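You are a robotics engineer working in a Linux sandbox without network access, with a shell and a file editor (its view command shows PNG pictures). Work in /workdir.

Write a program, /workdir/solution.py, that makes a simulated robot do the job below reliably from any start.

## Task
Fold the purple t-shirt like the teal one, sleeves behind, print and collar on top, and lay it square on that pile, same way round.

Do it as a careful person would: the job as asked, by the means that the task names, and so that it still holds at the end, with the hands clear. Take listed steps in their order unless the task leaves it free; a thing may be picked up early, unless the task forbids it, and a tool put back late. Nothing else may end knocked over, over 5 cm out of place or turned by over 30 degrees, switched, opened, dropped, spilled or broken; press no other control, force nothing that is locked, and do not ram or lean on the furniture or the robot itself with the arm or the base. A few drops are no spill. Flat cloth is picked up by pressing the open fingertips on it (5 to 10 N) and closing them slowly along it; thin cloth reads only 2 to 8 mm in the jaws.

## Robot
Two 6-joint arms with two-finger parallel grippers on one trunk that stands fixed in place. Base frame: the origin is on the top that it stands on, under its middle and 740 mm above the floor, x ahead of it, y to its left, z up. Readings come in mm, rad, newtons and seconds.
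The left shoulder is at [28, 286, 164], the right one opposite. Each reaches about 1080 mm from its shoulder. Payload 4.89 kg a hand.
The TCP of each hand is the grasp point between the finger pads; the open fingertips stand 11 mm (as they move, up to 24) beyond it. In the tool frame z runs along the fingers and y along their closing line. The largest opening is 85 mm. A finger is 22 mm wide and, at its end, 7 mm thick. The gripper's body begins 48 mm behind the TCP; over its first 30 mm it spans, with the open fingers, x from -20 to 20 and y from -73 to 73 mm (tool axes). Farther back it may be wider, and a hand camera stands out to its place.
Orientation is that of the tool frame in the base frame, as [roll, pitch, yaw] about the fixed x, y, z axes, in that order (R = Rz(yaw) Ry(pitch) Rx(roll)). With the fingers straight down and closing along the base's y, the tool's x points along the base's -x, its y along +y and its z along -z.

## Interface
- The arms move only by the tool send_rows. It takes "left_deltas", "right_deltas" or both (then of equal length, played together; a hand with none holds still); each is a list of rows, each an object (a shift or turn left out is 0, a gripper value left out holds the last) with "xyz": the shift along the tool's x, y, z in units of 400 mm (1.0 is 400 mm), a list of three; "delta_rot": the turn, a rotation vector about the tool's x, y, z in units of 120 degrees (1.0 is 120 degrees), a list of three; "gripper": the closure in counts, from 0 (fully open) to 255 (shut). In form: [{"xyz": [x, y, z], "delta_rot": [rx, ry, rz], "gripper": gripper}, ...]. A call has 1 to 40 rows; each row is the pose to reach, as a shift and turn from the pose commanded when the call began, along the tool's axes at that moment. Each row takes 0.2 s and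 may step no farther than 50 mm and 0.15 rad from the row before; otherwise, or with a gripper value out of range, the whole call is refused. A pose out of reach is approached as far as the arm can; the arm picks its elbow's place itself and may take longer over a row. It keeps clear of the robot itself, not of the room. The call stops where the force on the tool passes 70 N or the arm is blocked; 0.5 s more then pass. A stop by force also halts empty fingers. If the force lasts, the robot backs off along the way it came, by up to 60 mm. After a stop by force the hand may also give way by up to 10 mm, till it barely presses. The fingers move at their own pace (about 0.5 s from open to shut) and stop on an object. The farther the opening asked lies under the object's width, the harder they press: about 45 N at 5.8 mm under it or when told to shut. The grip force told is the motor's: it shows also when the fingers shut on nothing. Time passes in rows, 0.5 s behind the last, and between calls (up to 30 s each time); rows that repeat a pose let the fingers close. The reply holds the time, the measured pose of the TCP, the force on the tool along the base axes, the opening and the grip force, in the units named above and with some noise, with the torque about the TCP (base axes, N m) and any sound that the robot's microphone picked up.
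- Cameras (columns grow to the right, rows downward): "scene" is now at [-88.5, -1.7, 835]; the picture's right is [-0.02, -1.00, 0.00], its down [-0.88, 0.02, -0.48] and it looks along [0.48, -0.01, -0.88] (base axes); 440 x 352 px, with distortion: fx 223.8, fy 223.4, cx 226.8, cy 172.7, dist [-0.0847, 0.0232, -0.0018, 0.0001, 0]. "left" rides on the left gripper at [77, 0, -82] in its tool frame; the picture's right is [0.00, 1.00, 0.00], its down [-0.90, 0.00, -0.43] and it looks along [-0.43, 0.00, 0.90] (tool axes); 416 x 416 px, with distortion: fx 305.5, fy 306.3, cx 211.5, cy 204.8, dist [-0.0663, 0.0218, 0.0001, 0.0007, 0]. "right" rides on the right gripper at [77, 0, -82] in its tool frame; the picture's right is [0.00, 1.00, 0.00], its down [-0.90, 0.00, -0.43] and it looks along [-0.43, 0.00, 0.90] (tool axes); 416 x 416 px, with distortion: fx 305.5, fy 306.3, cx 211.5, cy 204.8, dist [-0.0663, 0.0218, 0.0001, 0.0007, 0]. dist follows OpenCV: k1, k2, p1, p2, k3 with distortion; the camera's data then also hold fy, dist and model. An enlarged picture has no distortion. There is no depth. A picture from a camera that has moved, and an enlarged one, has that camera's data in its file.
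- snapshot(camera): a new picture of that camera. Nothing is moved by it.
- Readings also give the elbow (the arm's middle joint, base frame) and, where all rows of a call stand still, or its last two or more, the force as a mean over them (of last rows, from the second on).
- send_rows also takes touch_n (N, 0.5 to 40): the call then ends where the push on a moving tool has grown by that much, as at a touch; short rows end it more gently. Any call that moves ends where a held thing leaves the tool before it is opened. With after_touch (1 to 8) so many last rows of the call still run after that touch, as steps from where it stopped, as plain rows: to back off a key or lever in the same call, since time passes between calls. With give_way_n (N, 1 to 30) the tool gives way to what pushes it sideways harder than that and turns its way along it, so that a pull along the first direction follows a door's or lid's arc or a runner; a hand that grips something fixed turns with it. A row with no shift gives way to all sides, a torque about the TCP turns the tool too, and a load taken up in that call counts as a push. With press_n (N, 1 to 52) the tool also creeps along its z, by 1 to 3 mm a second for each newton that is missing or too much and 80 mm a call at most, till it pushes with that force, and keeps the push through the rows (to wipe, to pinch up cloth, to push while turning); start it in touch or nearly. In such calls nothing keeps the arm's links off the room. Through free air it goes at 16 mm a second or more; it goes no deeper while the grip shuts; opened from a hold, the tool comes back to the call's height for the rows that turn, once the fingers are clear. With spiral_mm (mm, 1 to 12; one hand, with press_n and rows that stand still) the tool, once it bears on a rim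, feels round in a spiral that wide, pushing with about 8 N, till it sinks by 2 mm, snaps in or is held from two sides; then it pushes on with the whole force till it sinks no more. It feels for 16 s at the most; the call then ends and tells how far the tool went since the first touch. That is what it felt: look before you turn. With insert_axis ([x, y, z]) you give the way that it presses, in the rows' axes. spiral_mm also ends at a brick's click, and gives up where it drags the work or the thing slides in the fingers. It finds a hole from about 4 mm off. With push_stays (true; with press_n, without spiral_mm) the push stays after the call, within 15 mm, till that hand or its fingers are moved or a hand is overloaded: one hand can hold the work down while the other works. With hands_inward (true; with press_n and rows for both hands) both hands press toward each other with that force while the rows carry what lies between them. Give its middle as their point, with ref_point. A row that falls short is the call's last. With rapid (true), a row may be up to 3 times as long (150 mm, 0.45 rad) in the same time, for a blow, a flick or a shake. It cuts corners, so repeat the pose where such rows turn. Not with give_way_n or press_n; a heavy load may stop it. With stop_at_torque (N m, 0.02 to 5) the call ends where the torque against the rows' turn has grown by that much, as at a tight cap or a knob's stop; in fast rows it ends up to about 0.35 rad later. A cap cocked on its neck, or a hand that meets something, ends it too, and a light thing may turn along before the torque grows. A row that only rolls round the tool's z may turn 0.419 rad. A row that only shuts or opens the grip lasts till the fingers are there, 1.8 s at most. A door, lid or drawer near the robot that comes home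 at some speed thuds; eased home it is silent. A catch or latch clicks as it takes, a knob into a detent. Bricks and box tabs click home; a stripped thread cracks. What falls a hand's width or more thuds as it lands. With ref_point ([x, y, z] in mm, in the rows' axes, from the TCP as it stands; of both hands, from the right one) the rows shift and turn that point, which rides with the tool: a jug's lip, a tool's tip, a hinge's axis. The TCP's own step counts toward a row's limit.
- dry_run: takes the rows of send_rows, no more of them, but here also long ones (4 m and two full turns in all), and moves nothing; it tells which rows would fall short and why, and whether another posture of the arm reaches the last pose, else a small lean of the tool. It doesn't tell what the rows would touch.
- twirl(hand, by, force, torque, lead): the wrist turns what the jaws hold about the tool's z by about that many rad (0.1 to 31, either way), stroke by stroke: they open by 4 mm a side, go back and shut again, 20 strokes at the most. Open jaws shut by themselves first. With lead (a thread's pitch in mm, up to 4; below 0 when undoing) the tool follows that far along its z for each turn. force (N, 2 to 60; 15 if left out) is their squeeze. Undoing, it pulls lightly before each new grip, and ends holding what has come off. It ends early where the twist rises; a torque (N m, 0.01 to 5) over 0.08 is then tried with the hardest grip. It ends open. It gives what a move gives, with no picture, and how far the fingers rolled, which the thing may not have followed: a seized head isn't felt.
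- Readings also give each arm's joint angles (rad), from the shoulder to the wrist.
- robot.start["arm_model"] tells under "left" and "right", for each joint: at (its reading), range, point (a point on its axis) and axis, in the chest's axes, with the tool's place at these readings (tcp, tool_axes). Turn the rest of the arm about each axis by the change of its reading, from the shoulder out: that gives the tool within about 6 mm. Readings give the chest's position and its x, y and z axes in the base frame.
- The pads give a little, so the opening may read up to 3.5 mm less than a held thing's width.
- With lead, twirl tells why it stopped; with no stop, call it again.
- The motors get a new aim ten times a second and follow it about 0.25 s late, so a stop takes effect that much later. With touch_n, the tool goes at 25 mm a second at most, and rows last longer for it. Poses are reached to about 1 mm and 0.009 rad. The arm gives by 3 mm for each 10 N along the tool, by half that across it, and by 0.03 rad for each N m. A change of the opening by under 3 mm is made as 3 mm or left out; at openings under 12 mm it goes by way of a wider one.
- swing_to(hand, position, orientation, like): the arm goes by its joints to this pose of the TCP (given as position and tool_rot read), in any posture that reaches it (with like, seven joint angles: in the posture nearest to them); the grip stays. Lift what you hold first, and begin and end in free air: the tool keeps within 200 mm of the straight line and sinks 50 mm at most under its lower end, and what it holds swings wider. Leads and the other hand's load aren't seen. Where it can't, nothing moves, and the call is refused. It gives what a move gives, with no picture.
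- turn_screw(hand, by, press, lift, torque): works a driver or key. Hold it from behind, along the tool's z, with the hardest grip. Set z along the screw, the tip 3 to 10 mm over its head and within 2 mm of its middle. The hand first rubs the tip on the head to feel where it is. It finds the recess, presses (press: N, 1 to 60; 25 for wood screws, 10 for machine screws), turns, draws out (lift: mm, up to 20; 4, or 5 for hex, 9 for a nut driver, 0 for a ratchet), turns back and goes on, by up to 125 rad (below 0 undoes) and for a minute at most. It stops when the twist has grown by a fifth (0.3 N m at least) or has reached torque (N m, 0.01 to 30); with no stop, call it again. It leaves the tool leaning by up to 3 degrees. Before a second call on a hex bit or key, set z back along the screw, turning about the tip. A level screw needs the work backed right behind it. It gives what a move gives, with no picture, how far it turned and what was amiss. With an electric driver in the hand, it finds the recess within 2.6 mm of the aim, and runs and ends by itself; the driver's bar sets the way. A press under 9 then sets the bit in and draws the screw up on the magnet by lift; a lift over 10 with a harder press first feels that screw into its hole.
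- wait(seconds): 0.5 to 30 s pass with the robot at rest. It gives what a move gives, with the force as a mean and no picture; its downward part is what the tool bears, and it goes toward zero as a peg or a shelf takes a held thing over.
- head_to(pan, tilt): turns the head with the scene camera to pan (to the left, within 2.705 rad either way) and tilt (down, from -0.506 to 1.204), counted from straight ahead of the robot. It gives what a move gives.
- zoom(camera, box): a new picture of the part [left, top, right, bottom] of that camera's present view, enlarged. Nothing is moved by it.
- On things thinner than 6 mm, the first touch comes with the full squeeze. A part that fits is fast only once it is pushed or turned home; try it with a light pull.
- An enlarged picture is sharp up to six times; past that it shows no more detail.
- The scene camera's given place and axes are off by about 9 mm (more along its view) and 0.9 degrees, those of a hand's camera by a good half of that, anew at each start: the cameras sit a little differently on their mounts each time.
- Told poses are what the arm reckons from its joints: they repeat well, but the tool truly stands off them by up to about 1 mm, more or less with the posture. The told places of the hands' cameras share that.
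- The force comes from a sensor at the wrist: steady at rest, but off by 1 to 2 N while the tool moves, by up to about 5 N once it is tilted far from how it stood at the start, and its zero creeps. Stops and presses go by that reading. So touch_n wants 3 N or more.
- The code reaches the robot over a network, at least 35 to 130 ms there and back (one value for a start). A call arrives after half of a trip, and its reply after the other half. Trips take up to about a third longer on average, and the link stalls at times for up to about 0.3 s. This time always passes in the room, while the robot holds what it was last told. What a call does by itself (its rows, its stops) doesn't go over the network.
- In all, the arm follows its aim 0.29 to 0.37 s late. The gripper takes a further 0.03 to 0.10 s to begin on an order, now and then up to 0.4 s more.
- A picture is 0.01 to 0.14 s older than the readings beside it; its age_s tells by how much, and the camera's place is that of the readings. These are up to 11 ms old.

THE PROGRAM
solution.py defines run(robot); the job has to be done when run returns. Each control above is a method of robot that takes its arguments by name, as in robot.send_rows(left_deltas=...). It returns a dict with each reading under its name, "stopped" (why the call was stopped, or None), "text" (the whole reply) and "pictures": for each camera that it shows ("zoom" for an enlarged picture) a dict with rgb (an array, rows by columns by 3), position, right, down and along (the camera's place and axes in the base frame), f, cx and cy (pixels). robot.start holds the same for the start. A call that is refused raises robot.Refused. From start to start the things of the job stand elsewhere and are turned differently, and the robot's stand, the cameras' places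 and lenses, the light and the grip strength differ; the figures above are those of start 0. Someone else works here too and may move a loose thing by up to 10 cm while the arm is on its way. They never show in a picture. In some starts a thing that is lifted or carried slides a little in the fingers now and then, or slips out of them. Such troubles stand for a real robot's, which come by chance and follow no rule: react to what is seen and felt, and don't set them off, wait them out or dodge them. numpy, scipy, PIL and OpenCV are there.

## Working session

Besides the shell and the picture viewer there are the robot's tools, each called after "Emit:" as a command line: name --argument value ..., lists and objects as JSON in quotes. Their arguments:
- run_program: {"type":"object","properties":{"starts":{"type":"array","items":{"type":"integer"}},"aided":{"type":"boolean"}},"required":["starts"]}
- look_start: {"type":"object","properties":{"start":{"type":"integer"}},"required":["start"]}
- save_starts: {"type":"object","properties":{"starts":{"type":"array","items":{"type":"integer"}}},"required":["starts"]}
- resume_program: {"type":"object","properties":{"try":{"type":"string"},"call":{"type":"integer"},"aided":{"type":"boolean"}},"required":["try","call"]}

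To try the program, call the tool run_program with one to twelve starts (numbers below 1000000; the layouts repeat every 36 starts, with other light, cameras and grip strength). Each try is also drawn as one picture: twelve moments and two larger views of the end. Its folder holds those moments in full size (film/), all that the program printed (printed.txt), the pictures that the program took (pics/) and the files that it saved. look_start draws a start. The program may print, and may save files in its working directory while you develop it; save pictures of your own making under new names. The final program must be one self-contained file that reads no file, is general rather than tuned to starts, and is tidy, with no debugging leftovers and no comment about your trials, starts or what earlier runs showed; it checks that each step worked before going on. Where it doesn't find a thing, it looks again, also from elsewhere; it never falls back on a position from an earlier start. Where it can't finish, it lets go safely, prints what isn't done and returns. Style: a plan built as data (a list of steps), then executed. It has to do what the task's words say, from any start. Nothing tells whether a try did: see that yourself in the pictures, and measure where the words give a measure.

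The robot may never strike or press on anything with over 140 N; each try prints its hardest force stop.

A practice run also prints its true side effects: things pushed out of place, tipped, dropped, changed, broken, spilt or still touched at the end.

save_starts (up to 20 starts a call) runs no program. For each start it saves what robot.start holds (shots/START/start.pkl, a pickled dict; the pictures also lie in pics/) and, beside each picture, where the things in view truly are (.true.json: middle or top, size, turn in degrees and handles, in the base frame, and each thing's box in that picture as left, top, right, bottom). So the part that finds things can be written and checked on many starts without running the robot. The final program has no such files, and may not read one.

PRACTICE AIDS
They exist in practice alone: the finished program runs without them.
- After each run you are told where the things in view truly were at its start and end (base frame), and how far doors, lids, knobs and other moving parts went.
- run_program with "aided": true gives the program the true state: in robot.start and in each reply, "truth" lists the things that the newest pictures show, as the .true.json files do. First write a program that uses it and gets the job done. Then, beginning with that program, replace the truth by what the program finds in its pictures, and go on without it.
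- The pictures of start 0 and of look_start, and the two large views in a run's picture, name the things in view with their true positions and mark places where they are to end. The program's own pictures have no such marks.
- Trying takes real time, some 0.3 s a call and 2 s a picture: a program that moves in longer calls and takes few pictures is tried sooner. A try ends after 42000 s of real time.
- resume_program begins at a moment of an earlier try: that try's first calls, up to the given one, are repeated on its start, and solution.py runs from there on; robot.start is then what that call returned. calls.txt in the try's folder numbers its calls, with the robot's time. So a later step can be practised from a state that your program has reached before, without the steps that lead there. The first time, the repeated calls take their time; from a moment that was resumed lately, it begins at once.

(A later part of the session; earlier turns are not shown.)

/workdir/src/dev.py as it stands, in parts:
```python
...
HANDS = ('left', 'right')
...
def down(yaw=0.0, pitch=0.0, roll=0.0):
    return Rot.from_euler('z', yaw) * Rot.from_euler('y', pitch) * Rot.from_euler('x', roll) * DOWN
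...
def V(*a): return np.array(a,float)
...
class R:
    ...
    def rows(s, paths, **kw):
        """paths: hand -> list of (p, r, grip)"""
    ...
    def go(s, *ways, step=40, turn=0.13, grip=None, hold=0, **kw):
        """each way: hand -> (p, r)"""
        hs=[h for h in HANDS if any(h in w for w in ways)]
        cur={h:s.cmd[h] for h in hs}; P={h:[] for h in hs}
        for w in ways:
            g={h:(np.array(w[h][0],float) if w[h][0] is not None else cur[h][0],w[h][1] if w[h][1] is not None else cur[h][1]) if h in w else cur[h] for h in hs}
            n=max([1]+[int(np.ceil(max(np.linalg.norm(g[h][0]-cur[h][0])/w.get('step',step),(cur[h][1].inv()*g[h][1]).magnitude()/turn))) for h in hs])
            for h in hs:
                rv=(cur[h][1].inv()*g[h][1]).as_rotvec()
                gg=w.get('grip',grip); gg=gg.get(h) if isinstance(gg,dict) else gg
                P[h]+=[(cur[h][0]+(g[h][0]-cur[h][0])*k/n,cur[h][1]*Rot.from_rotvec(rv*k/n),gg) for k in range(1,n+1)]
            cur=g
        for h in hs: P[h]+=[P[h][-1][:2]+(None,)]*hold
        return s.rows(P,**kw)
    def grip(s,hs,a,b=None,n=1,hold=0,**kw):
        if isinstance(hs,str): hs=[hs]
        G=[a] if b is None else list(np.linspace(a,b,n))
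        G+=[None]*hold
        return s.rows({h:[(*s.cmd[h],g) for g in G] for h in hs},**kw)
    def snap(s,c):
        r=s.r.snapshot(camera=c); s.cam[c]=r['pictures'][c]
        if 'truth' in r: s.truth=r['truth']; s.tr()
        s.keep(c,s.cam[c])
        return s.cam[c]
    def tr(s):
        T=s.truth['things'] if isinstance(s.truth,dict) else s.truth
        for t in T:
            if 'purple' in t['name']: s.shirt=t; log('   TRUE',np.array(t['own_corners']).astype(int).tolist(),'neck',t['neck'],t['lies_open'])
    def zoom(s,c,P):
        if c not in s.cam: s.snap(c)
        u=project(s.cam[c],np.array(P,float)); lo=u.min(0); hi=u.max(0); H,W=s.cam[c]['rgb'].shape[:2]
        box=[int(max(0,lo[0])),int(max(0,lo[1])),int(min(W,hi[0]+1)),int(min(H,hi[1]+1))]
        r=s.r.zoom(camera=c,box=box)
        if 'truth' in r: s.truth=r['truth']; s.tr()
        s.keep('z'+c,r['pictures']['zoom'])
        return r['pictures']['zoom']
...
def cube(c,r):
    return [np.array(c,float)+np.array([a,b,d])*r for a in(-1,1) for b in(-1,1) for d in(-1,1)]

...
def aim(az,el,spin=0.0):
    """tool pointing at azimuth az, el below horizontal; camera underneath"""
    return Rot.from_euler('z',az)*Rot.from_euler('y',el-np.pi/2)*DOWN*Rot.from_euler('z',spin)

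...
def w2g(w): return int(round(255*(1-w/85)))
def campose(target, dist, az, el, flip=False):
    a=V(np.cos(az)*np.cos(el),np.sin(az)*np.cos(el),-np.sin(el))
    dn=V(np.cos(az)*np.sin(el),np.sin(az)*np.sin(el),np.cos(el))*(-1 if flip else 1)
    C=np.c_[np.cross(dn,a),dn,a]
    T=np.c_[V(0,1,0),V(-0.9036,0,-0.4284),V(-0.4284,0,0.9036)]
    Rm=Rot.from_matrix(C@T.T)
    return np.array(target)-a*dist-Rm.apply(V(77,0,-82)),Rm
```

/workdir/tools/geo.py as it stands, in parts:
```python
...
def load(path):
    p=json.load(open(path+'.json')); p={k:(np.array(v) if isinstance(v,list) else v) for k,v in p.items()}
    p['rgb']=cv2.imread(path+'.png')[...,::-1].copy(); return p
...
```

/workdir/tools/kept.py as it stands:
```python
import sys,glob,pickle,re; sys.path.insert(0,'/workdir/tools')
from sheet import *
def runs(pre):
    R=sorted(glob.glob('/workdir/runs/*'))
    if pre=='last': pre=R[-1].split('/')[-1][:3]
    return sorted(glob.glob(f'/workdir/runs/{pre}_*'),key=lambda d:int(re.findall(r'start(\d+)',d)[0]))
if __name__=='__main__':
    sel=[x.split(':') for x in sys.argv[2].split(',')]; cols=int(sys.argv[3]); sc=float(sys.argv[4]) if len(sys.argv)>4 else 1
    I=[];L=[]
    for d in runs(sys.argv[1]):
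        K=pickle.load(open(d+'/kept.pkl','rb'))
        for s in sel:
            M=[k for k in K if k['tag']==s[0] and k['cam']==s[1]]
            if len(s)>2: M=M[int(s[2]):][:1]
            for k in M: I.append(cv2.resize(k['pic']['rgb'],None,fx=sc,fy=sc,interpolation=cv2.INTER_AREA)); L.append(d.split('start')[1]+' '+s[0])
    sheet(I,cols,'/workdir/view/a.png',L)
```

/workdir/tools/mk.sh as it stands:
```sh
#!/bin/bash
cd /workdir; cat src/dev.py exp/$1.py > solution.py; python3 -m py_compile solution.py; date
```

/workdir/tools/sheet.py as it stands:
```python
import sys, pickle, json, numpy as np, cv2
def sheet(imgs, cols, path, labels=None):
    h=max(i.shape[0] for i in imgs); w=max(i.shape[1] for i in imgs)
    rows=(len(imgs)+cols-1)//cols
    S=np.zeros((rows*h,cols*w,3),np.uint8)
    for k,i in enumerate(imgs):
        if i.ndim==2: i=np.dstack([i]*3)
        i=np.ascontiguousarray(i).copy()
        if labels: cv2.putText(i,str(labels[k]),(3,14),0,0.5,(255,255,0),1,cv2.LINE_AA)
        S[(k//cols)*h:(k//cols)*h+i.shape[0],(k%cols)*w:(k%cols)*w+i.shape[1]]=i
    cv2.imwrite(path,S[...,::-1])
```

View /workdir/view/a.png

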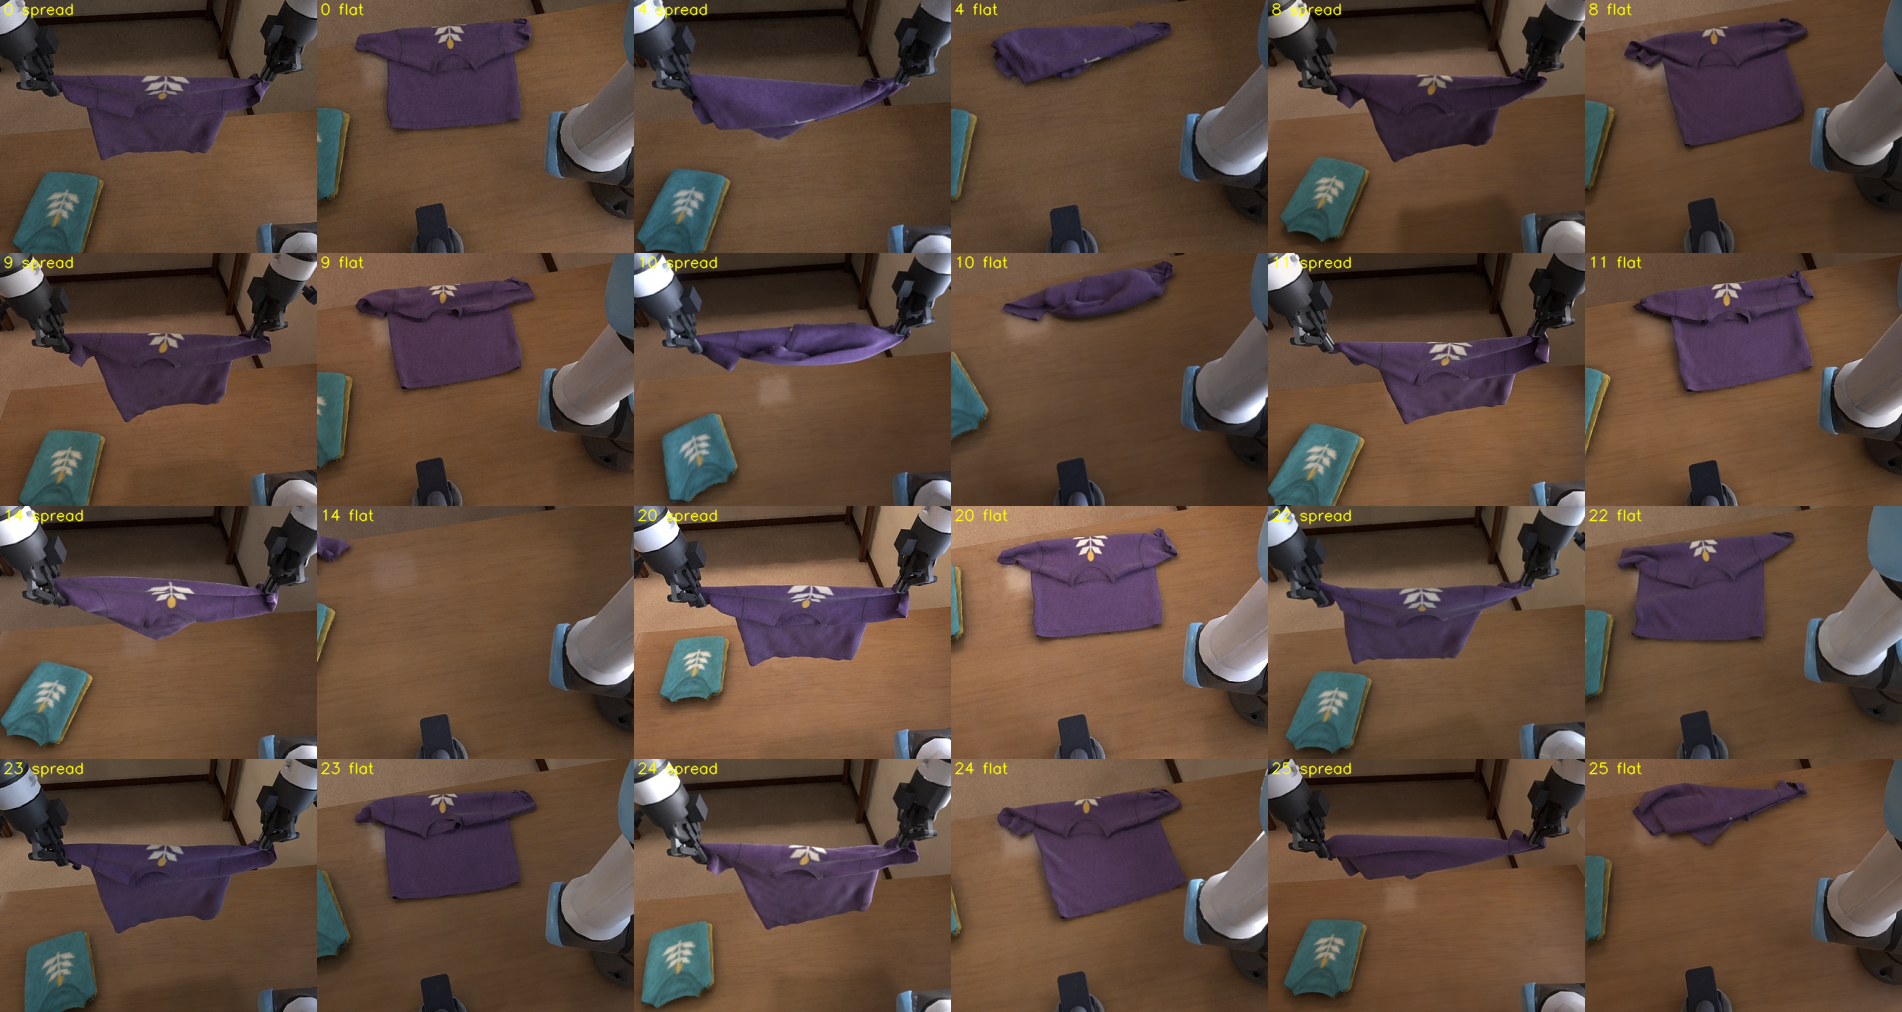

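```bash
cd /workdir; python3 - <<'E'
import sys; sys.path.insert(0,'tools')
from kept import *; from geo import *
I=[];L=[]
for d in runs('009'):
    if d.split('start')[1] not in ('0','8','20','9','22','24'): continue
    K=pickle.load(open(d+'/kept.pkl','rb'))
    k=[k for k in K if k['tag']=='flat' and k['cam']=='right'][0]
    t=top(k['pic'],150,600,-400,200,1,4)
    for x in range(200,600,50):
        for y in range(-350,200,50): cv2.circle(t,(200-y,600-x),1,(255,255,0),-1)
    for p in k['truth']['own_corners']+[k['truth']['neck']]: cv2.circle(t,(int(200-p[1]),int(600-p[0])),3,(0,255,0),1)
    I.append(t);L.append(d[-7:])
sheet(I,3,'view/a.png',L)
E
cut -c1-170 runs/009_start8/log.txt | grep -v TRUE
```

```text
rows 18 t 5.5 real 8 stop None l [480.2, 229.5, 330.3] F[1.4, -3.9, 1.1] w85.2 g0.2 r [421.4, 35.6, 27.0] F[0.1, 0.0, 0.6] w45.2 g0.0
rows 4 t 7.9 real 41 stop None r [421.7, 34.9, 26.3] F[-0.9, -0.4, 6.0] w3.2 g23.6
rows 21 t 12.8 real 108 stop None r [379.1, -61.3, 657.8] F[0.1, 0.7, -0.4] w3.2 g23.5
rows 4 t 14.7 real 133 stop None l [427.0, 109.2, 229.2] F[0.9, -4.0, 1.0] w85.2 g0.0
rows 4 t 16.2 real 153 stop None l [419.1, 3.5, 228.1] F[1.2, -3.6, 1.1] w85.2 g0.0
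rows 1 t 18.8 real 190 stop None l [419.2, 3.5, 227.7] F[0.8, -3.8, 1.7] w2.8 g24.0
rows 12 t 21.9 real 236 stop None l [329.8, 174.4, 449.9] F[-0.4, -0.1, 0.0] w2.8 g23.8 r [329.1, -255.2, 446.8] F[-0.1, 1.1, 0.2] w3.2 g23.7
rows 19 t 26.6 real 307 stop None l [519.5, 104.3, 31.8] F[-0.9, -0.6, 0.6] w2.8 g24.0 r [519.3, -324.2, 29.2] F[-0.5, 0.7, 1.9] w3.2 g23.8
rows 1 t 29.0 real 343 stop None l [519.4, 104.2, 31.9] F[-0.6, -0.6, 0.3] w40.5 g0.0 r [519.0, -324.2, 28.4] F[0.1, 0.9, 1.1] w40.0 g0.1
rows 9 t 31.5 real 356 stop None l [560.0, 299.7, 330.3] F[-0.1, 0.6, -0.5] w40.8 g0.1 r [518.8, -450.7, 326.3] F[0.1, 0.0, 0.4] w40.0 g0.1
rows 9 t 34.1 real 358 stop None r [336.1, -113.5, 531.2] F[-0.7, 0.2, -0.1] w40.0 g0.0
```

View /workdir/view/a.png

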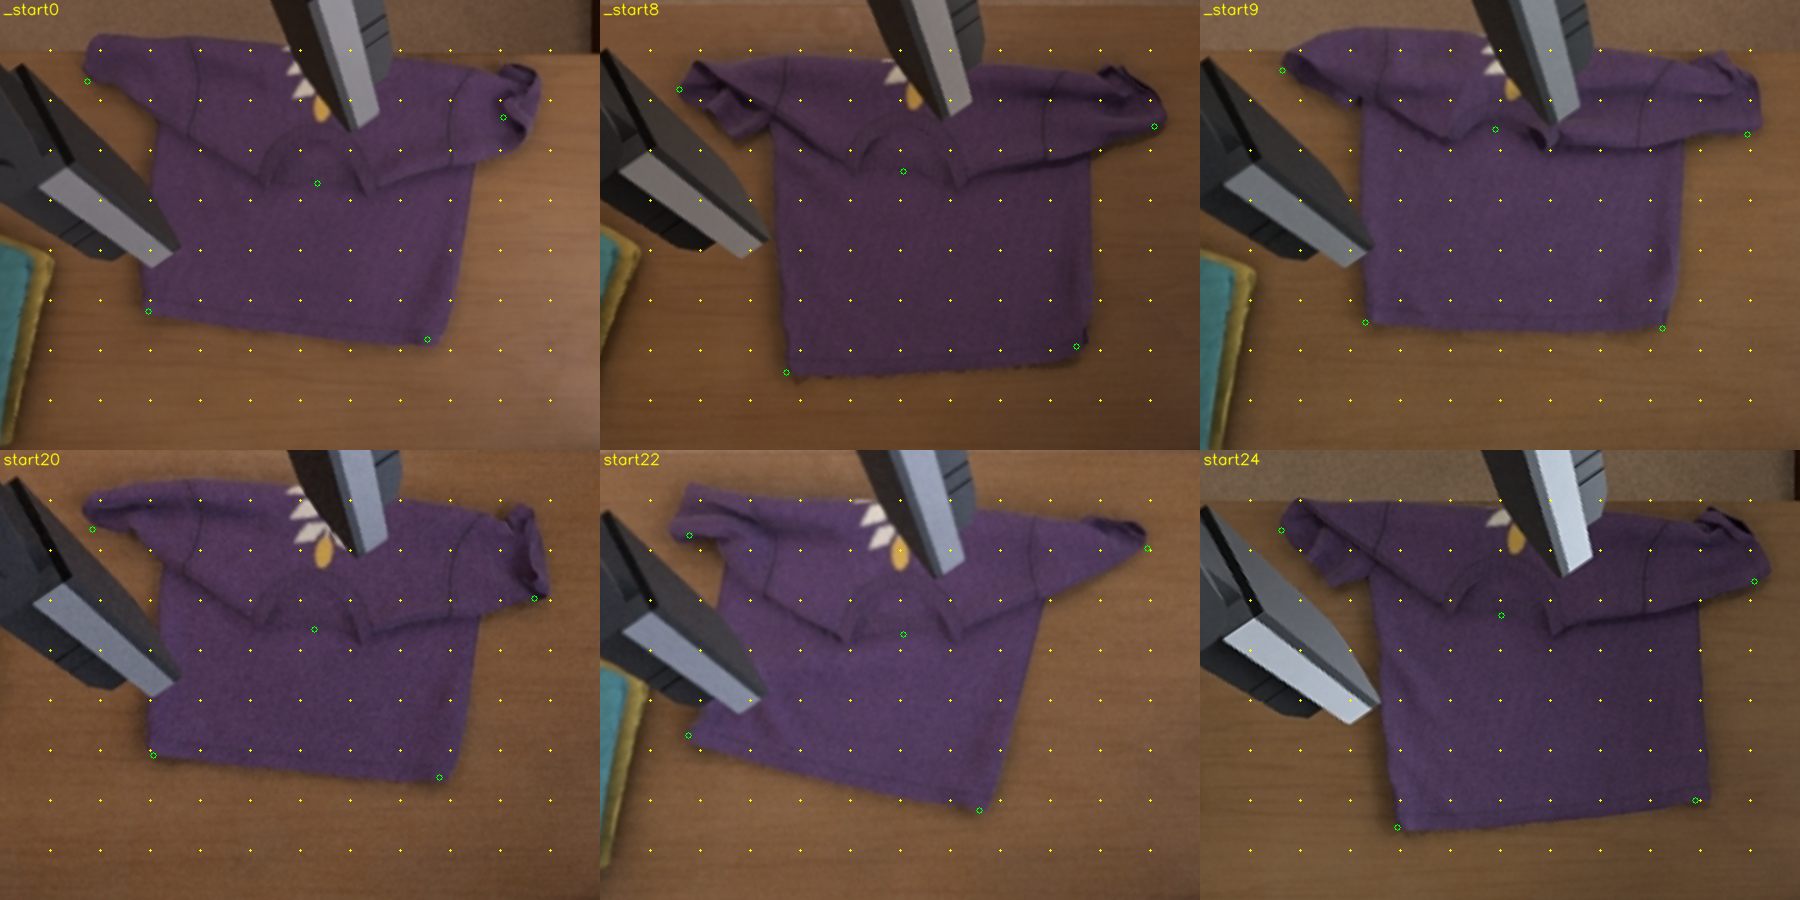

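```bash
cd /workdir; cat >> src/dev.py <<'E'
def unit(v): v=np.array(v,float); return v/np.linalg.norm(v)
def XY(p,z=0): return V(p[0],p[1],z)
def pinch(r,G,w=40,z=28,press=7,pre=None):
    """G: hand -> (xy point, rot)"""
    ways=list(pre or [])+[{h:(XY(p,z+55),q) for h,(p,q) in G.items()},{**{h:(XY(p,z),q) for h,(p,q) in G.items()},'step':30}]
    r.go(*ways,grip=w2g(w),step=49)
    g=[None,None]+list(np.linspace(w2g(w),255,5)[1:])
    r.rows({h:[(*r.cmd[h],x) for x in g] for h in G},press_n=press)
    print('pinch',r.tag,[(r.last[h+'_width'],r.last[h+'_position'][2]) for h in G])
def release(r,hs,w=32,up=70,out=None):
    r.rows({h:[(*r.cmd[h],w2g(w))] for h in hs})
    r.go({h:(r.cmd[h][0]+V(0,0,up)+(out[h] if out else 0),None) for h in hs},step=40)
PARK={'left':(V(480,330,300),aim(-1.57,1.3)),'right':(V(480,-450,300),aim(1.57,1.3))}
def look(r,tag,park=True):
    r.tag=tag
    if park: r.go(PARK,step=49)
    r.snap('scene'); r.zoom('scene',[V(x,y,0) for x in(60,640) for y in (-400,200)])
    return np.array(r.shirt['own_corners']),np.array(r.shirt['neck'])
def arc(r,A,B,H,n=8,Q=None):
    """A,B: hand -> point; elliptic arc of height H"""
    ways=[]
    for t in np.linspace(0,1,n+1)[1:]:
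        s=(1-np.cos(np.pi*t))/2
        ways.append({h:(A[h]+(B[h]-A[h])*s+V(0,0,H*np.sin(np.pi*t)),Slerp([0,1],Rot.concatenate([r.cmd[h][1],Q[h]]))(t) if Q else None) for h in A})
    r.go(*ways,step=45,turn=0.145)
def first_part(r,robot,k,edge):
    c=np.array(r.shirt['centre']); n=np.array(r.shirt['neck'])-c
    th=np.arctan2(n[1],n[0])-np.arctan2(-55,25); T=Rot.from_euler('z',th)
    P,yaw=[(V(368,48,0),0.2),(V(355,44,0),0.2),(V(383,50,0),0.2)][k%3]
    P=c*V(1,1,0)+T.apply(P-V(348,-59,0)); yaw+=th
    robot.head_to(pan=-0.1,tilt=0.85)
    H=V(370,-80,620); r.tag='first'
    pinch(r,{'right':(P,down(yaw))},45,27,pre=[{'left':(V(480,230,260),aim(-1.7,0.55)),'right':(XY(P,150),down(yaw))}])
    r.go({'right':(P+V(0,0,200),None)},{'right':(H,down(0.4))},step=49,hold=2)
    for i in range(2):
        r.tag='hang'
        r.snap('scene'); r.zoom('scene',[H+V(0,a,z) for a in(-220,220) for z in (0,-560)]); r.snap('left')
        C=np.array(r.shirt['own_corners'])
        if C[2,2]<100: C=np.array([H,H+V(0,-50,-450),H+V(0,0,-450),H])
        away=C[2]-C[1]; a=np.arctan2(away[1],away[0]); d=(a-np.pi/2+np.pi)%(2*np.pi)-np.pi
        print('tips',C[1]-H,C[2]-H,round(d,2))
        if abs(d)<1.0 or i: break
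        r.go({'right':(H,Rot.from_euler('z',-d+np.sign(d)*0.4)*r.cmd['right'][1])},turn=0.149,hold=4)
    G=C[2]+V(0,0,18); az=-1.57+np.clip(d,-0.4,0.4)
    q=aim(az,0.55); zh=V(np.cos(az),np.sin(az),0)
    r.go({'left':(G-zh*90,q)},step=49,grip=w2g(70))
    r.snap('left'); C=np.array(r.shirt['own_corners'])
    if C[2,2]>100: G=C[2]+V(0,0,18)
    r.go({'left':(G+zh*3,q)},step=35)
    r.grip('left',255)
    D=np.linalg.norm(r.cmd['left'][0]-r.cmd['right'][0]); print('D',D,'w',r.last['left_width'])
    D-=5
    M=V(260,-50,400); ways=[]; qr=r.cmd['right'][1]
    for a in np.linspace(0,1,4)[1:]:
        ang=(1-a)*np.pi/2; d=V(0,np.cos(ang),-np.sin(ang))*D/2*(0.9 if a<1 else 1); m=(1-a)*(H-V(0,0,D/2))+a*M
        ways.append({'left':(m+d,aim(az+(-1.57-az)*a,0.55+a*0.85)),'right':(m-d,qr)})
    r.go(*ways,step=49,hold=1)
    r.tag='spread'
    r.snap('scene'); r.zoom('scene',[M+V(0,a,z) for a in(-300,300) for z in (50,-400)])
    def both(x,y,z,**k): return dict(left=(V(x,y+D/2,z),None),right=(V(x,y-D/2,z),None),**k)
    r.go(both(190,-50,320),both(330,-80,170),both(480,-90,50),both(520,-90,36),step=49)
    release(r,HANDS,50,90,{h:V(0,-SG[h]*40,0) for h in HANDS})
E
cat > exp/e5.py <<'E'
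def run(robot):
    r=R(robot); r.truth=robot.start['truth']; r.tr()
    c=np.array(r.shirt['centre'])
    k=[348,359,340,387,420,369,430,366,370,410,338,295].index(int(c[0]))
    edge=[575,635,600,595,600,610,610,585,625,565,565,565][k]
    pile={0:(256,260,77),1:(283,285,70),2:(285,262,77),3:(307,328,100),4:(299,276,82),5:(421,305,89),6:(314,315,70),7:(273,276,104),8:(259,283,76),9:(240,256,79),10:(286,277,112),11:(265,300,70)}[k]
    first_part(r,robot,k,edge)
    robot.head_to(pan=-0.2,tilt=1.1)
    C,N=look(r,'laid')
    mock=np.linalg.norm(C[0]-C[1])<40 and C[0,2]==1
    if mock: C=V([250,-240,0],[250,60,0],[0,0,0],[0,0,0])
    if abs(np.linalg.norm(C[0]-C[1])-295)>35: print('bad'); return
    u=unit(XY(C[1]-C[0])); v=V(u[1],-u[0],0); th=np.arctan2(v[1],v[0])
    CH={'left':C[1],'right':C[0]}
    diag=k%2
    G={h:(CH[h]+u*SG[h]*(10 if diag else 14)+v*10,aim(th+SG[h]*(0.785 if diag else 1.57),1.57)) for h in HANDS}
    r.tag='hem'; pinch(r,G,36)
    Wd=np.linalg.norm(XY(G['left'][0]-G['right'][0])); yc=-70
    def both(x,z,w=Wd,**k): return dict(**{h:(V(x,yc-SG[h]*w/2,z),aim(SG[h]*(0.785 if diag else 1.57),1.57 if x>200 else 1.57)) for h in HANDS},**k)
    r.go(both(330,200),both(edge-60,470),step=49,hold=2)
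    r.tag='hemhang'; r.snap('scene'); r.zoom('scene',[V(edge-60,yc+a,z) for a in(-300,300) for z in (500,0)])
    xh=edge-440
    r.go(both(edge-20,410),both(edge-170,220),both(xh+50,50),both(xh,30),step=45)
    r.tag='hemlaid'; r.snap('scene'); r.zoom('scene',[V(x,y,0) for x in(60,640) for y in (-400,200)])
    var=k//4
    if var==0:
        A={h:r.cmd[h][0] for h in HANDS}
        for h in HANDS:
            arc(r,{h:A[h]},{h:V(xh,yc-SG[h]*48,34)},35,6)
            release(r,[h],30,90,{h:V(0,-SG[h]*60,0)})
    else: release(r,HANDS)
    C,N=look(r,'flat')
    r.go({'right':campose(V(xh+215,yc,0),600,0.0,1.5)},step=49); r.snap('right'); r.go(PARK,step=49)
    if mock: C=V([xh,yc-150,0],[xh,yc+150,0],[xh+340,yc+245,0],[xh+340,yc-245,0]); N=V(xh+420,yc,0)
    v=unit(XY(N-V(xh,yc,0))); u=V(-v[1],v[0],0); O=V(xh-10,yc,0); th=np.arctan2(v[1],v[0])
    def mirror(p,s): return p-u*2*((p-O)@u-s*92)
    for h,j in (('left',2),('right',3)):
        s=-SG[h]; r.tag='sleeve'
        P=XY(C[j]-v*32-u*s*28)
        pinch(r,{h:(P,down(th))},40)
        B=XY(mirror(P-u*s*15,s),40)
        arc(r,{h:r.cmd[h][0]},{h:B},85,9)
        release(r,[h],40,90,{h:u*(-s)*15})
        r.go({h:PARK[h]},step=49)
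        C,N=look(r,'sleeve',False)
        if mock: C=V([xh,yc-150,0],[xh,yc+150,0],[xh+340,yc+245,0],[xh+340,yc-245,0]); N=V(xh+420,yc,0)
    if var>0:
        for h,j in (('left',1),('right',0)):
            s=-SG[h]; r.tag='corner'
            P=XY(C[j]+v*16-u*s*8)
            if var==1: q0=q1=down(th)
            else: q0=aim(th+SG[h]*1.57,1.2); q1=aim(th+SG[h]*1.57,2.2); P=XY(C[j]+v*12-u*s*12)
            pinch(r,{h:(P,q0)},30)
            arc(r,{h:r.cmd[h][0]},{h:XY(O+v*16+u*s*48,34)},35,7,{h:q1})
            release(r,[h],30,90)
            r.go({h:PARK[h]},step=49)
        C,N=look(r,'corners',False)
    r.tag='hemup'
    G={h:(O+v*12-u*SG[h]*68,aim(th+SG[h]*1.57,1.3)) for h in HANDS}
    pinch(r,G,44,32)
    arc(r,{h:r.cmd[h][0] for h in HANDS},{h:XY(O+v*365-u*SG[h]*68,46) for h in HANDS},135,12)
    release(r,HANDS,44,80,{h:v*15 for h in HANDS})
    C,N=look(r,'packet')
    r.go({'right':campose(V(xh+315,yc,0),450,0.0,1.5)},step=49); r.snap('right'); r.go(PARK,step=49)
    r.tag='carry'
    F=O+v*198
    G={h:(F+v*14-u*SG[h]*66,aim(th+SG[h]*1.57,1.3)) for h in HANDS}
    pinch(r,G,50,36)
    pa=np.radians(pile[2]-90); pv=V(np.cos(pa),np.sin(pa),0); pu=V(-pv[1],pv[0],0); pc=V(pile[0],pile[1],0)
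    def at(p,a,z): return {h:(XY(p,z)-V(-np.sin(a),np.cos(a),0)*SG[h]*66,aim(a+SG[h]*1.57,1.3)) for h in HANDS}
    r.go(at(F+v*60,th,170),at(F+v*150,th,310),hold=1)
    r.tag='carry'; r.snap('scene'); r.zoom('scene',cube(XY(F+v*150,180),150))
    robot.head_to(pan=0.4,tilt=1.1)
    r.go(at(pc-pv*60,pa,310),at(pc-pv*90,pa,275),at(pc,pa,190),at(pc+pv*85,pa,100),at(pc+pv*100,pa,78),step=35)
    release(r,HANDS,50,90)
    r.go({'left':(V(600,330,300),None),'right':PARK['right']},step=49)
    r.tag='end'; r.snap('scene'); r.zoom('scene',cube(XY(pc,40),130))
E
tools/mk.sh e5; python3 tools/mock.py 0 8 22 24 25 20 14 23 4 9 10 11 | grep -v '^tips\|^D \|^pinch' | head -40
```

```text
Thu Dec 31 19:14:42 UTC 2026
!!LIM right 12 [ 137. -138.   32.] [ 0.61 -0.35  2.85  2.65  1.35 -0.94]
!!LIM right 0 [ 137. -138.   32.] [ 0.61 -0.35  2.85  2.65  1.35 -0.94]
!!LIM right 1 [ 137. -138.   32.] [ 0.61 -0.35  2.85  2.65  1.35 -0.94]
!!LIM right 2 [ 137. -138.   32.] [ 0.61 -0.35  2.85  2.65  1.35 -0.94]
!!LIM right 3 [ 137. -138.   32.] [ 0.61 -0.35  2.85  2.65  1.35 -0.94]
!!LIM right 4 [ 137. -138.   32.] [ 0.61 -0.35  2.85  2.65  1.35 -0.94]
!!LIM right 5 [ 137. -138.   32.] [ 0.61 -0.35  2.85  2.65  1.35 -0.94]
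!!IK left 12 [199. 326. 310.]
SHORT left 132.4 [354. 364.  78.] [np.float64(198.8), np.float64(325.5), np.float64(310.0)] None
!!IK left 0 [199. 326. 310.]
!!IK left 0 [199. 326. 340.]
SHORT left 134.5 [199. 326. 400.] [np.float64(198.8), np.float64(325.5), np.float64(340.0)] None
!!LIM right 9 [ 197. -208.   56.] [-0.07 -0.93  2.85  1.89  1.2  -1.65]
!!LIM right 10 [ 197. -208.   28.] [-0.07 -0.82  2.92  2.07  1.2  -1.65]
!!LIM right 0 [ 197. -208.   28.] [-0.07 -0.82  2.92  2.07  1.2  -1.65]
!!LIM right 1 [ 197. -208.   28.] [-0.07 -0.82  2.92  2.07  1.2  -1.65]
!!LIM right 2 [ 197. -208.   28.] [-0.07 -0.82  2.92  2.07  1.2  -1.65]
!!LIM right 3 [ 197. -208.   28.] [-0.07 -0.82  2.92  2.07  1.2  -1.65]
!!LIM right 4 [ 197. -208.   28.] [-0.07 -0.82  2.92  2.07  1.2  -1.65]
!!LIM right 5 [ 197. -208.   28.] [-0.07 -0.82  2.92  2.07  1.2  -1.65]
!!LIM left 16 [188. 369. 275.] [-1.28 -1.14  2.2   0.79  1.56 -3.09]
!!LIM right 11 [ 137. -208.   28.] [-0.14 -1.53  2.9   1.31  1.2  -1.72]
!!LIM right 0 [ 137. -208.   28.] [-0.14 -1.53  2.9   1.31  1.2  -1.72]
!!LIM right 1 [ 137. -208.   28.] [-0.14 -1.53  2.9   1.31  1.2  -1.72]
!!LIM right 2 [ 137. -208.   28.] [-0.14 -1.53  2.9   1.31  1.2  -1.72]
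!!LIM right 3 [ 137. -208.   28.] [-0.14 -1.53  2.9   1.31  1.2  -1.72]
!!LIM right 4 [ 137. -208.   28.] [-0.14 -1.53  2.9   1.31  1.2  -1.72]
!!LIM right 5 [ 137. -208.   28.] [-0.14 -1.53  2.9   1.31  1.2  -1.72]
!!LIM right 0 [ 137. -204.   43.] [ 0.28 -0.97  2.88  1.98  1.35 -1.28]
!!FAST right 0 [ 137. -204.   43.] [ 0.43  0.57 -0.02  0.67  0.15  0.44]
!!LIM right 12 [ 127. -138.   32.] [ 0.64 -0.37  2.86  2.66  1.35 -0.91]
!!LIM right 0 [ 127. -138.   32.] [ 0.64 -0.37  2.86  2.66  1.35 -0.91]
!!LIM right 1 [ 127. -138.   32.] [ 0.64 -0.37  2.86  2.66  1.35 -0.91]
!!LIM right 2 [ 127. -138.   32.] [ 0.64 -0.37  2.86  2.66  1.35 -0.91]
!!LIM right 3 [ 127. -138.   32.] [ 0.64 -0.37  2.86  2.66  1.35 -0.91]
!!LIM right 4 [ 127. -138.   32.] [ 0.64 -0.37  2.86  2.66  1.35 -0.91]
!!LIM right 5 [ 127. -138.   32.] [ 0.64 -0.37  2.86  2.66  1.35 -0.91]
!!IK left 13 [179. 335. 293.]
SHORT left 130.4 [351. 302.  78.] [np.float64(179.0), np.float64(335.1), np.float64(292.5)] None
!!IK left 0 [179. 335. 293.]
```

```bash
cd /workdir; python3 - <<'E'
s=open('src/dev.py').read()
s=s.replace("            n=max([1]+[int(np.ceil(max(np.linalg.norm(g[h][0]","            g={h:(p,lean(h,p,q)) for h,(p,q) in g.items()}\n            n=max([1]+[int(np.ceil(max(np.linalg.norm(g[h][0]")
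s+='''
def lean(h,p,q,dmin=232):
    for _ in range(40):
        d=XY(p-242*q.apply([0,0,1])-V(60,-420*SG[h],0))
        if np.linalg.norm(d)>=dmin: break
        q=Rot.from_rotvec(0.02*unit(np.cross(V(0,0,1),d)))*q
    return q
'''
s=s.replace("V(260,-50,400)","V(270,-20,400)").replace("both(190,-50,320),both(330,-80,170),both(480,-90,50),both(520,-90,36)","both(210,-20,320),both(350,-40,170),both(500,-50,50),both(540,-50,36)")
open('src/dev.py','w').write(s)
s=open('exp/e5.py').read()
s=s.replace("yc=-70","yc=-35").replace("xh=edge-440","xh=max(180,edge-440)").replace("1.57,1.3)","1.57,1.4)").replace("[250,-240,0],[250,60,0]","[250,-200,0],[250,100,0]")
open('exp/e5.py','w').write(s)
E
tools/mk.sh e5; python3 tools/mock.py 0 8 22 24 25 20 14 23 4 9 10 11 | grep -v '^tips\|^D \|^pinch' | head -20
```

```text
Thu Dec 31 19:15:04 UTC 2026
```

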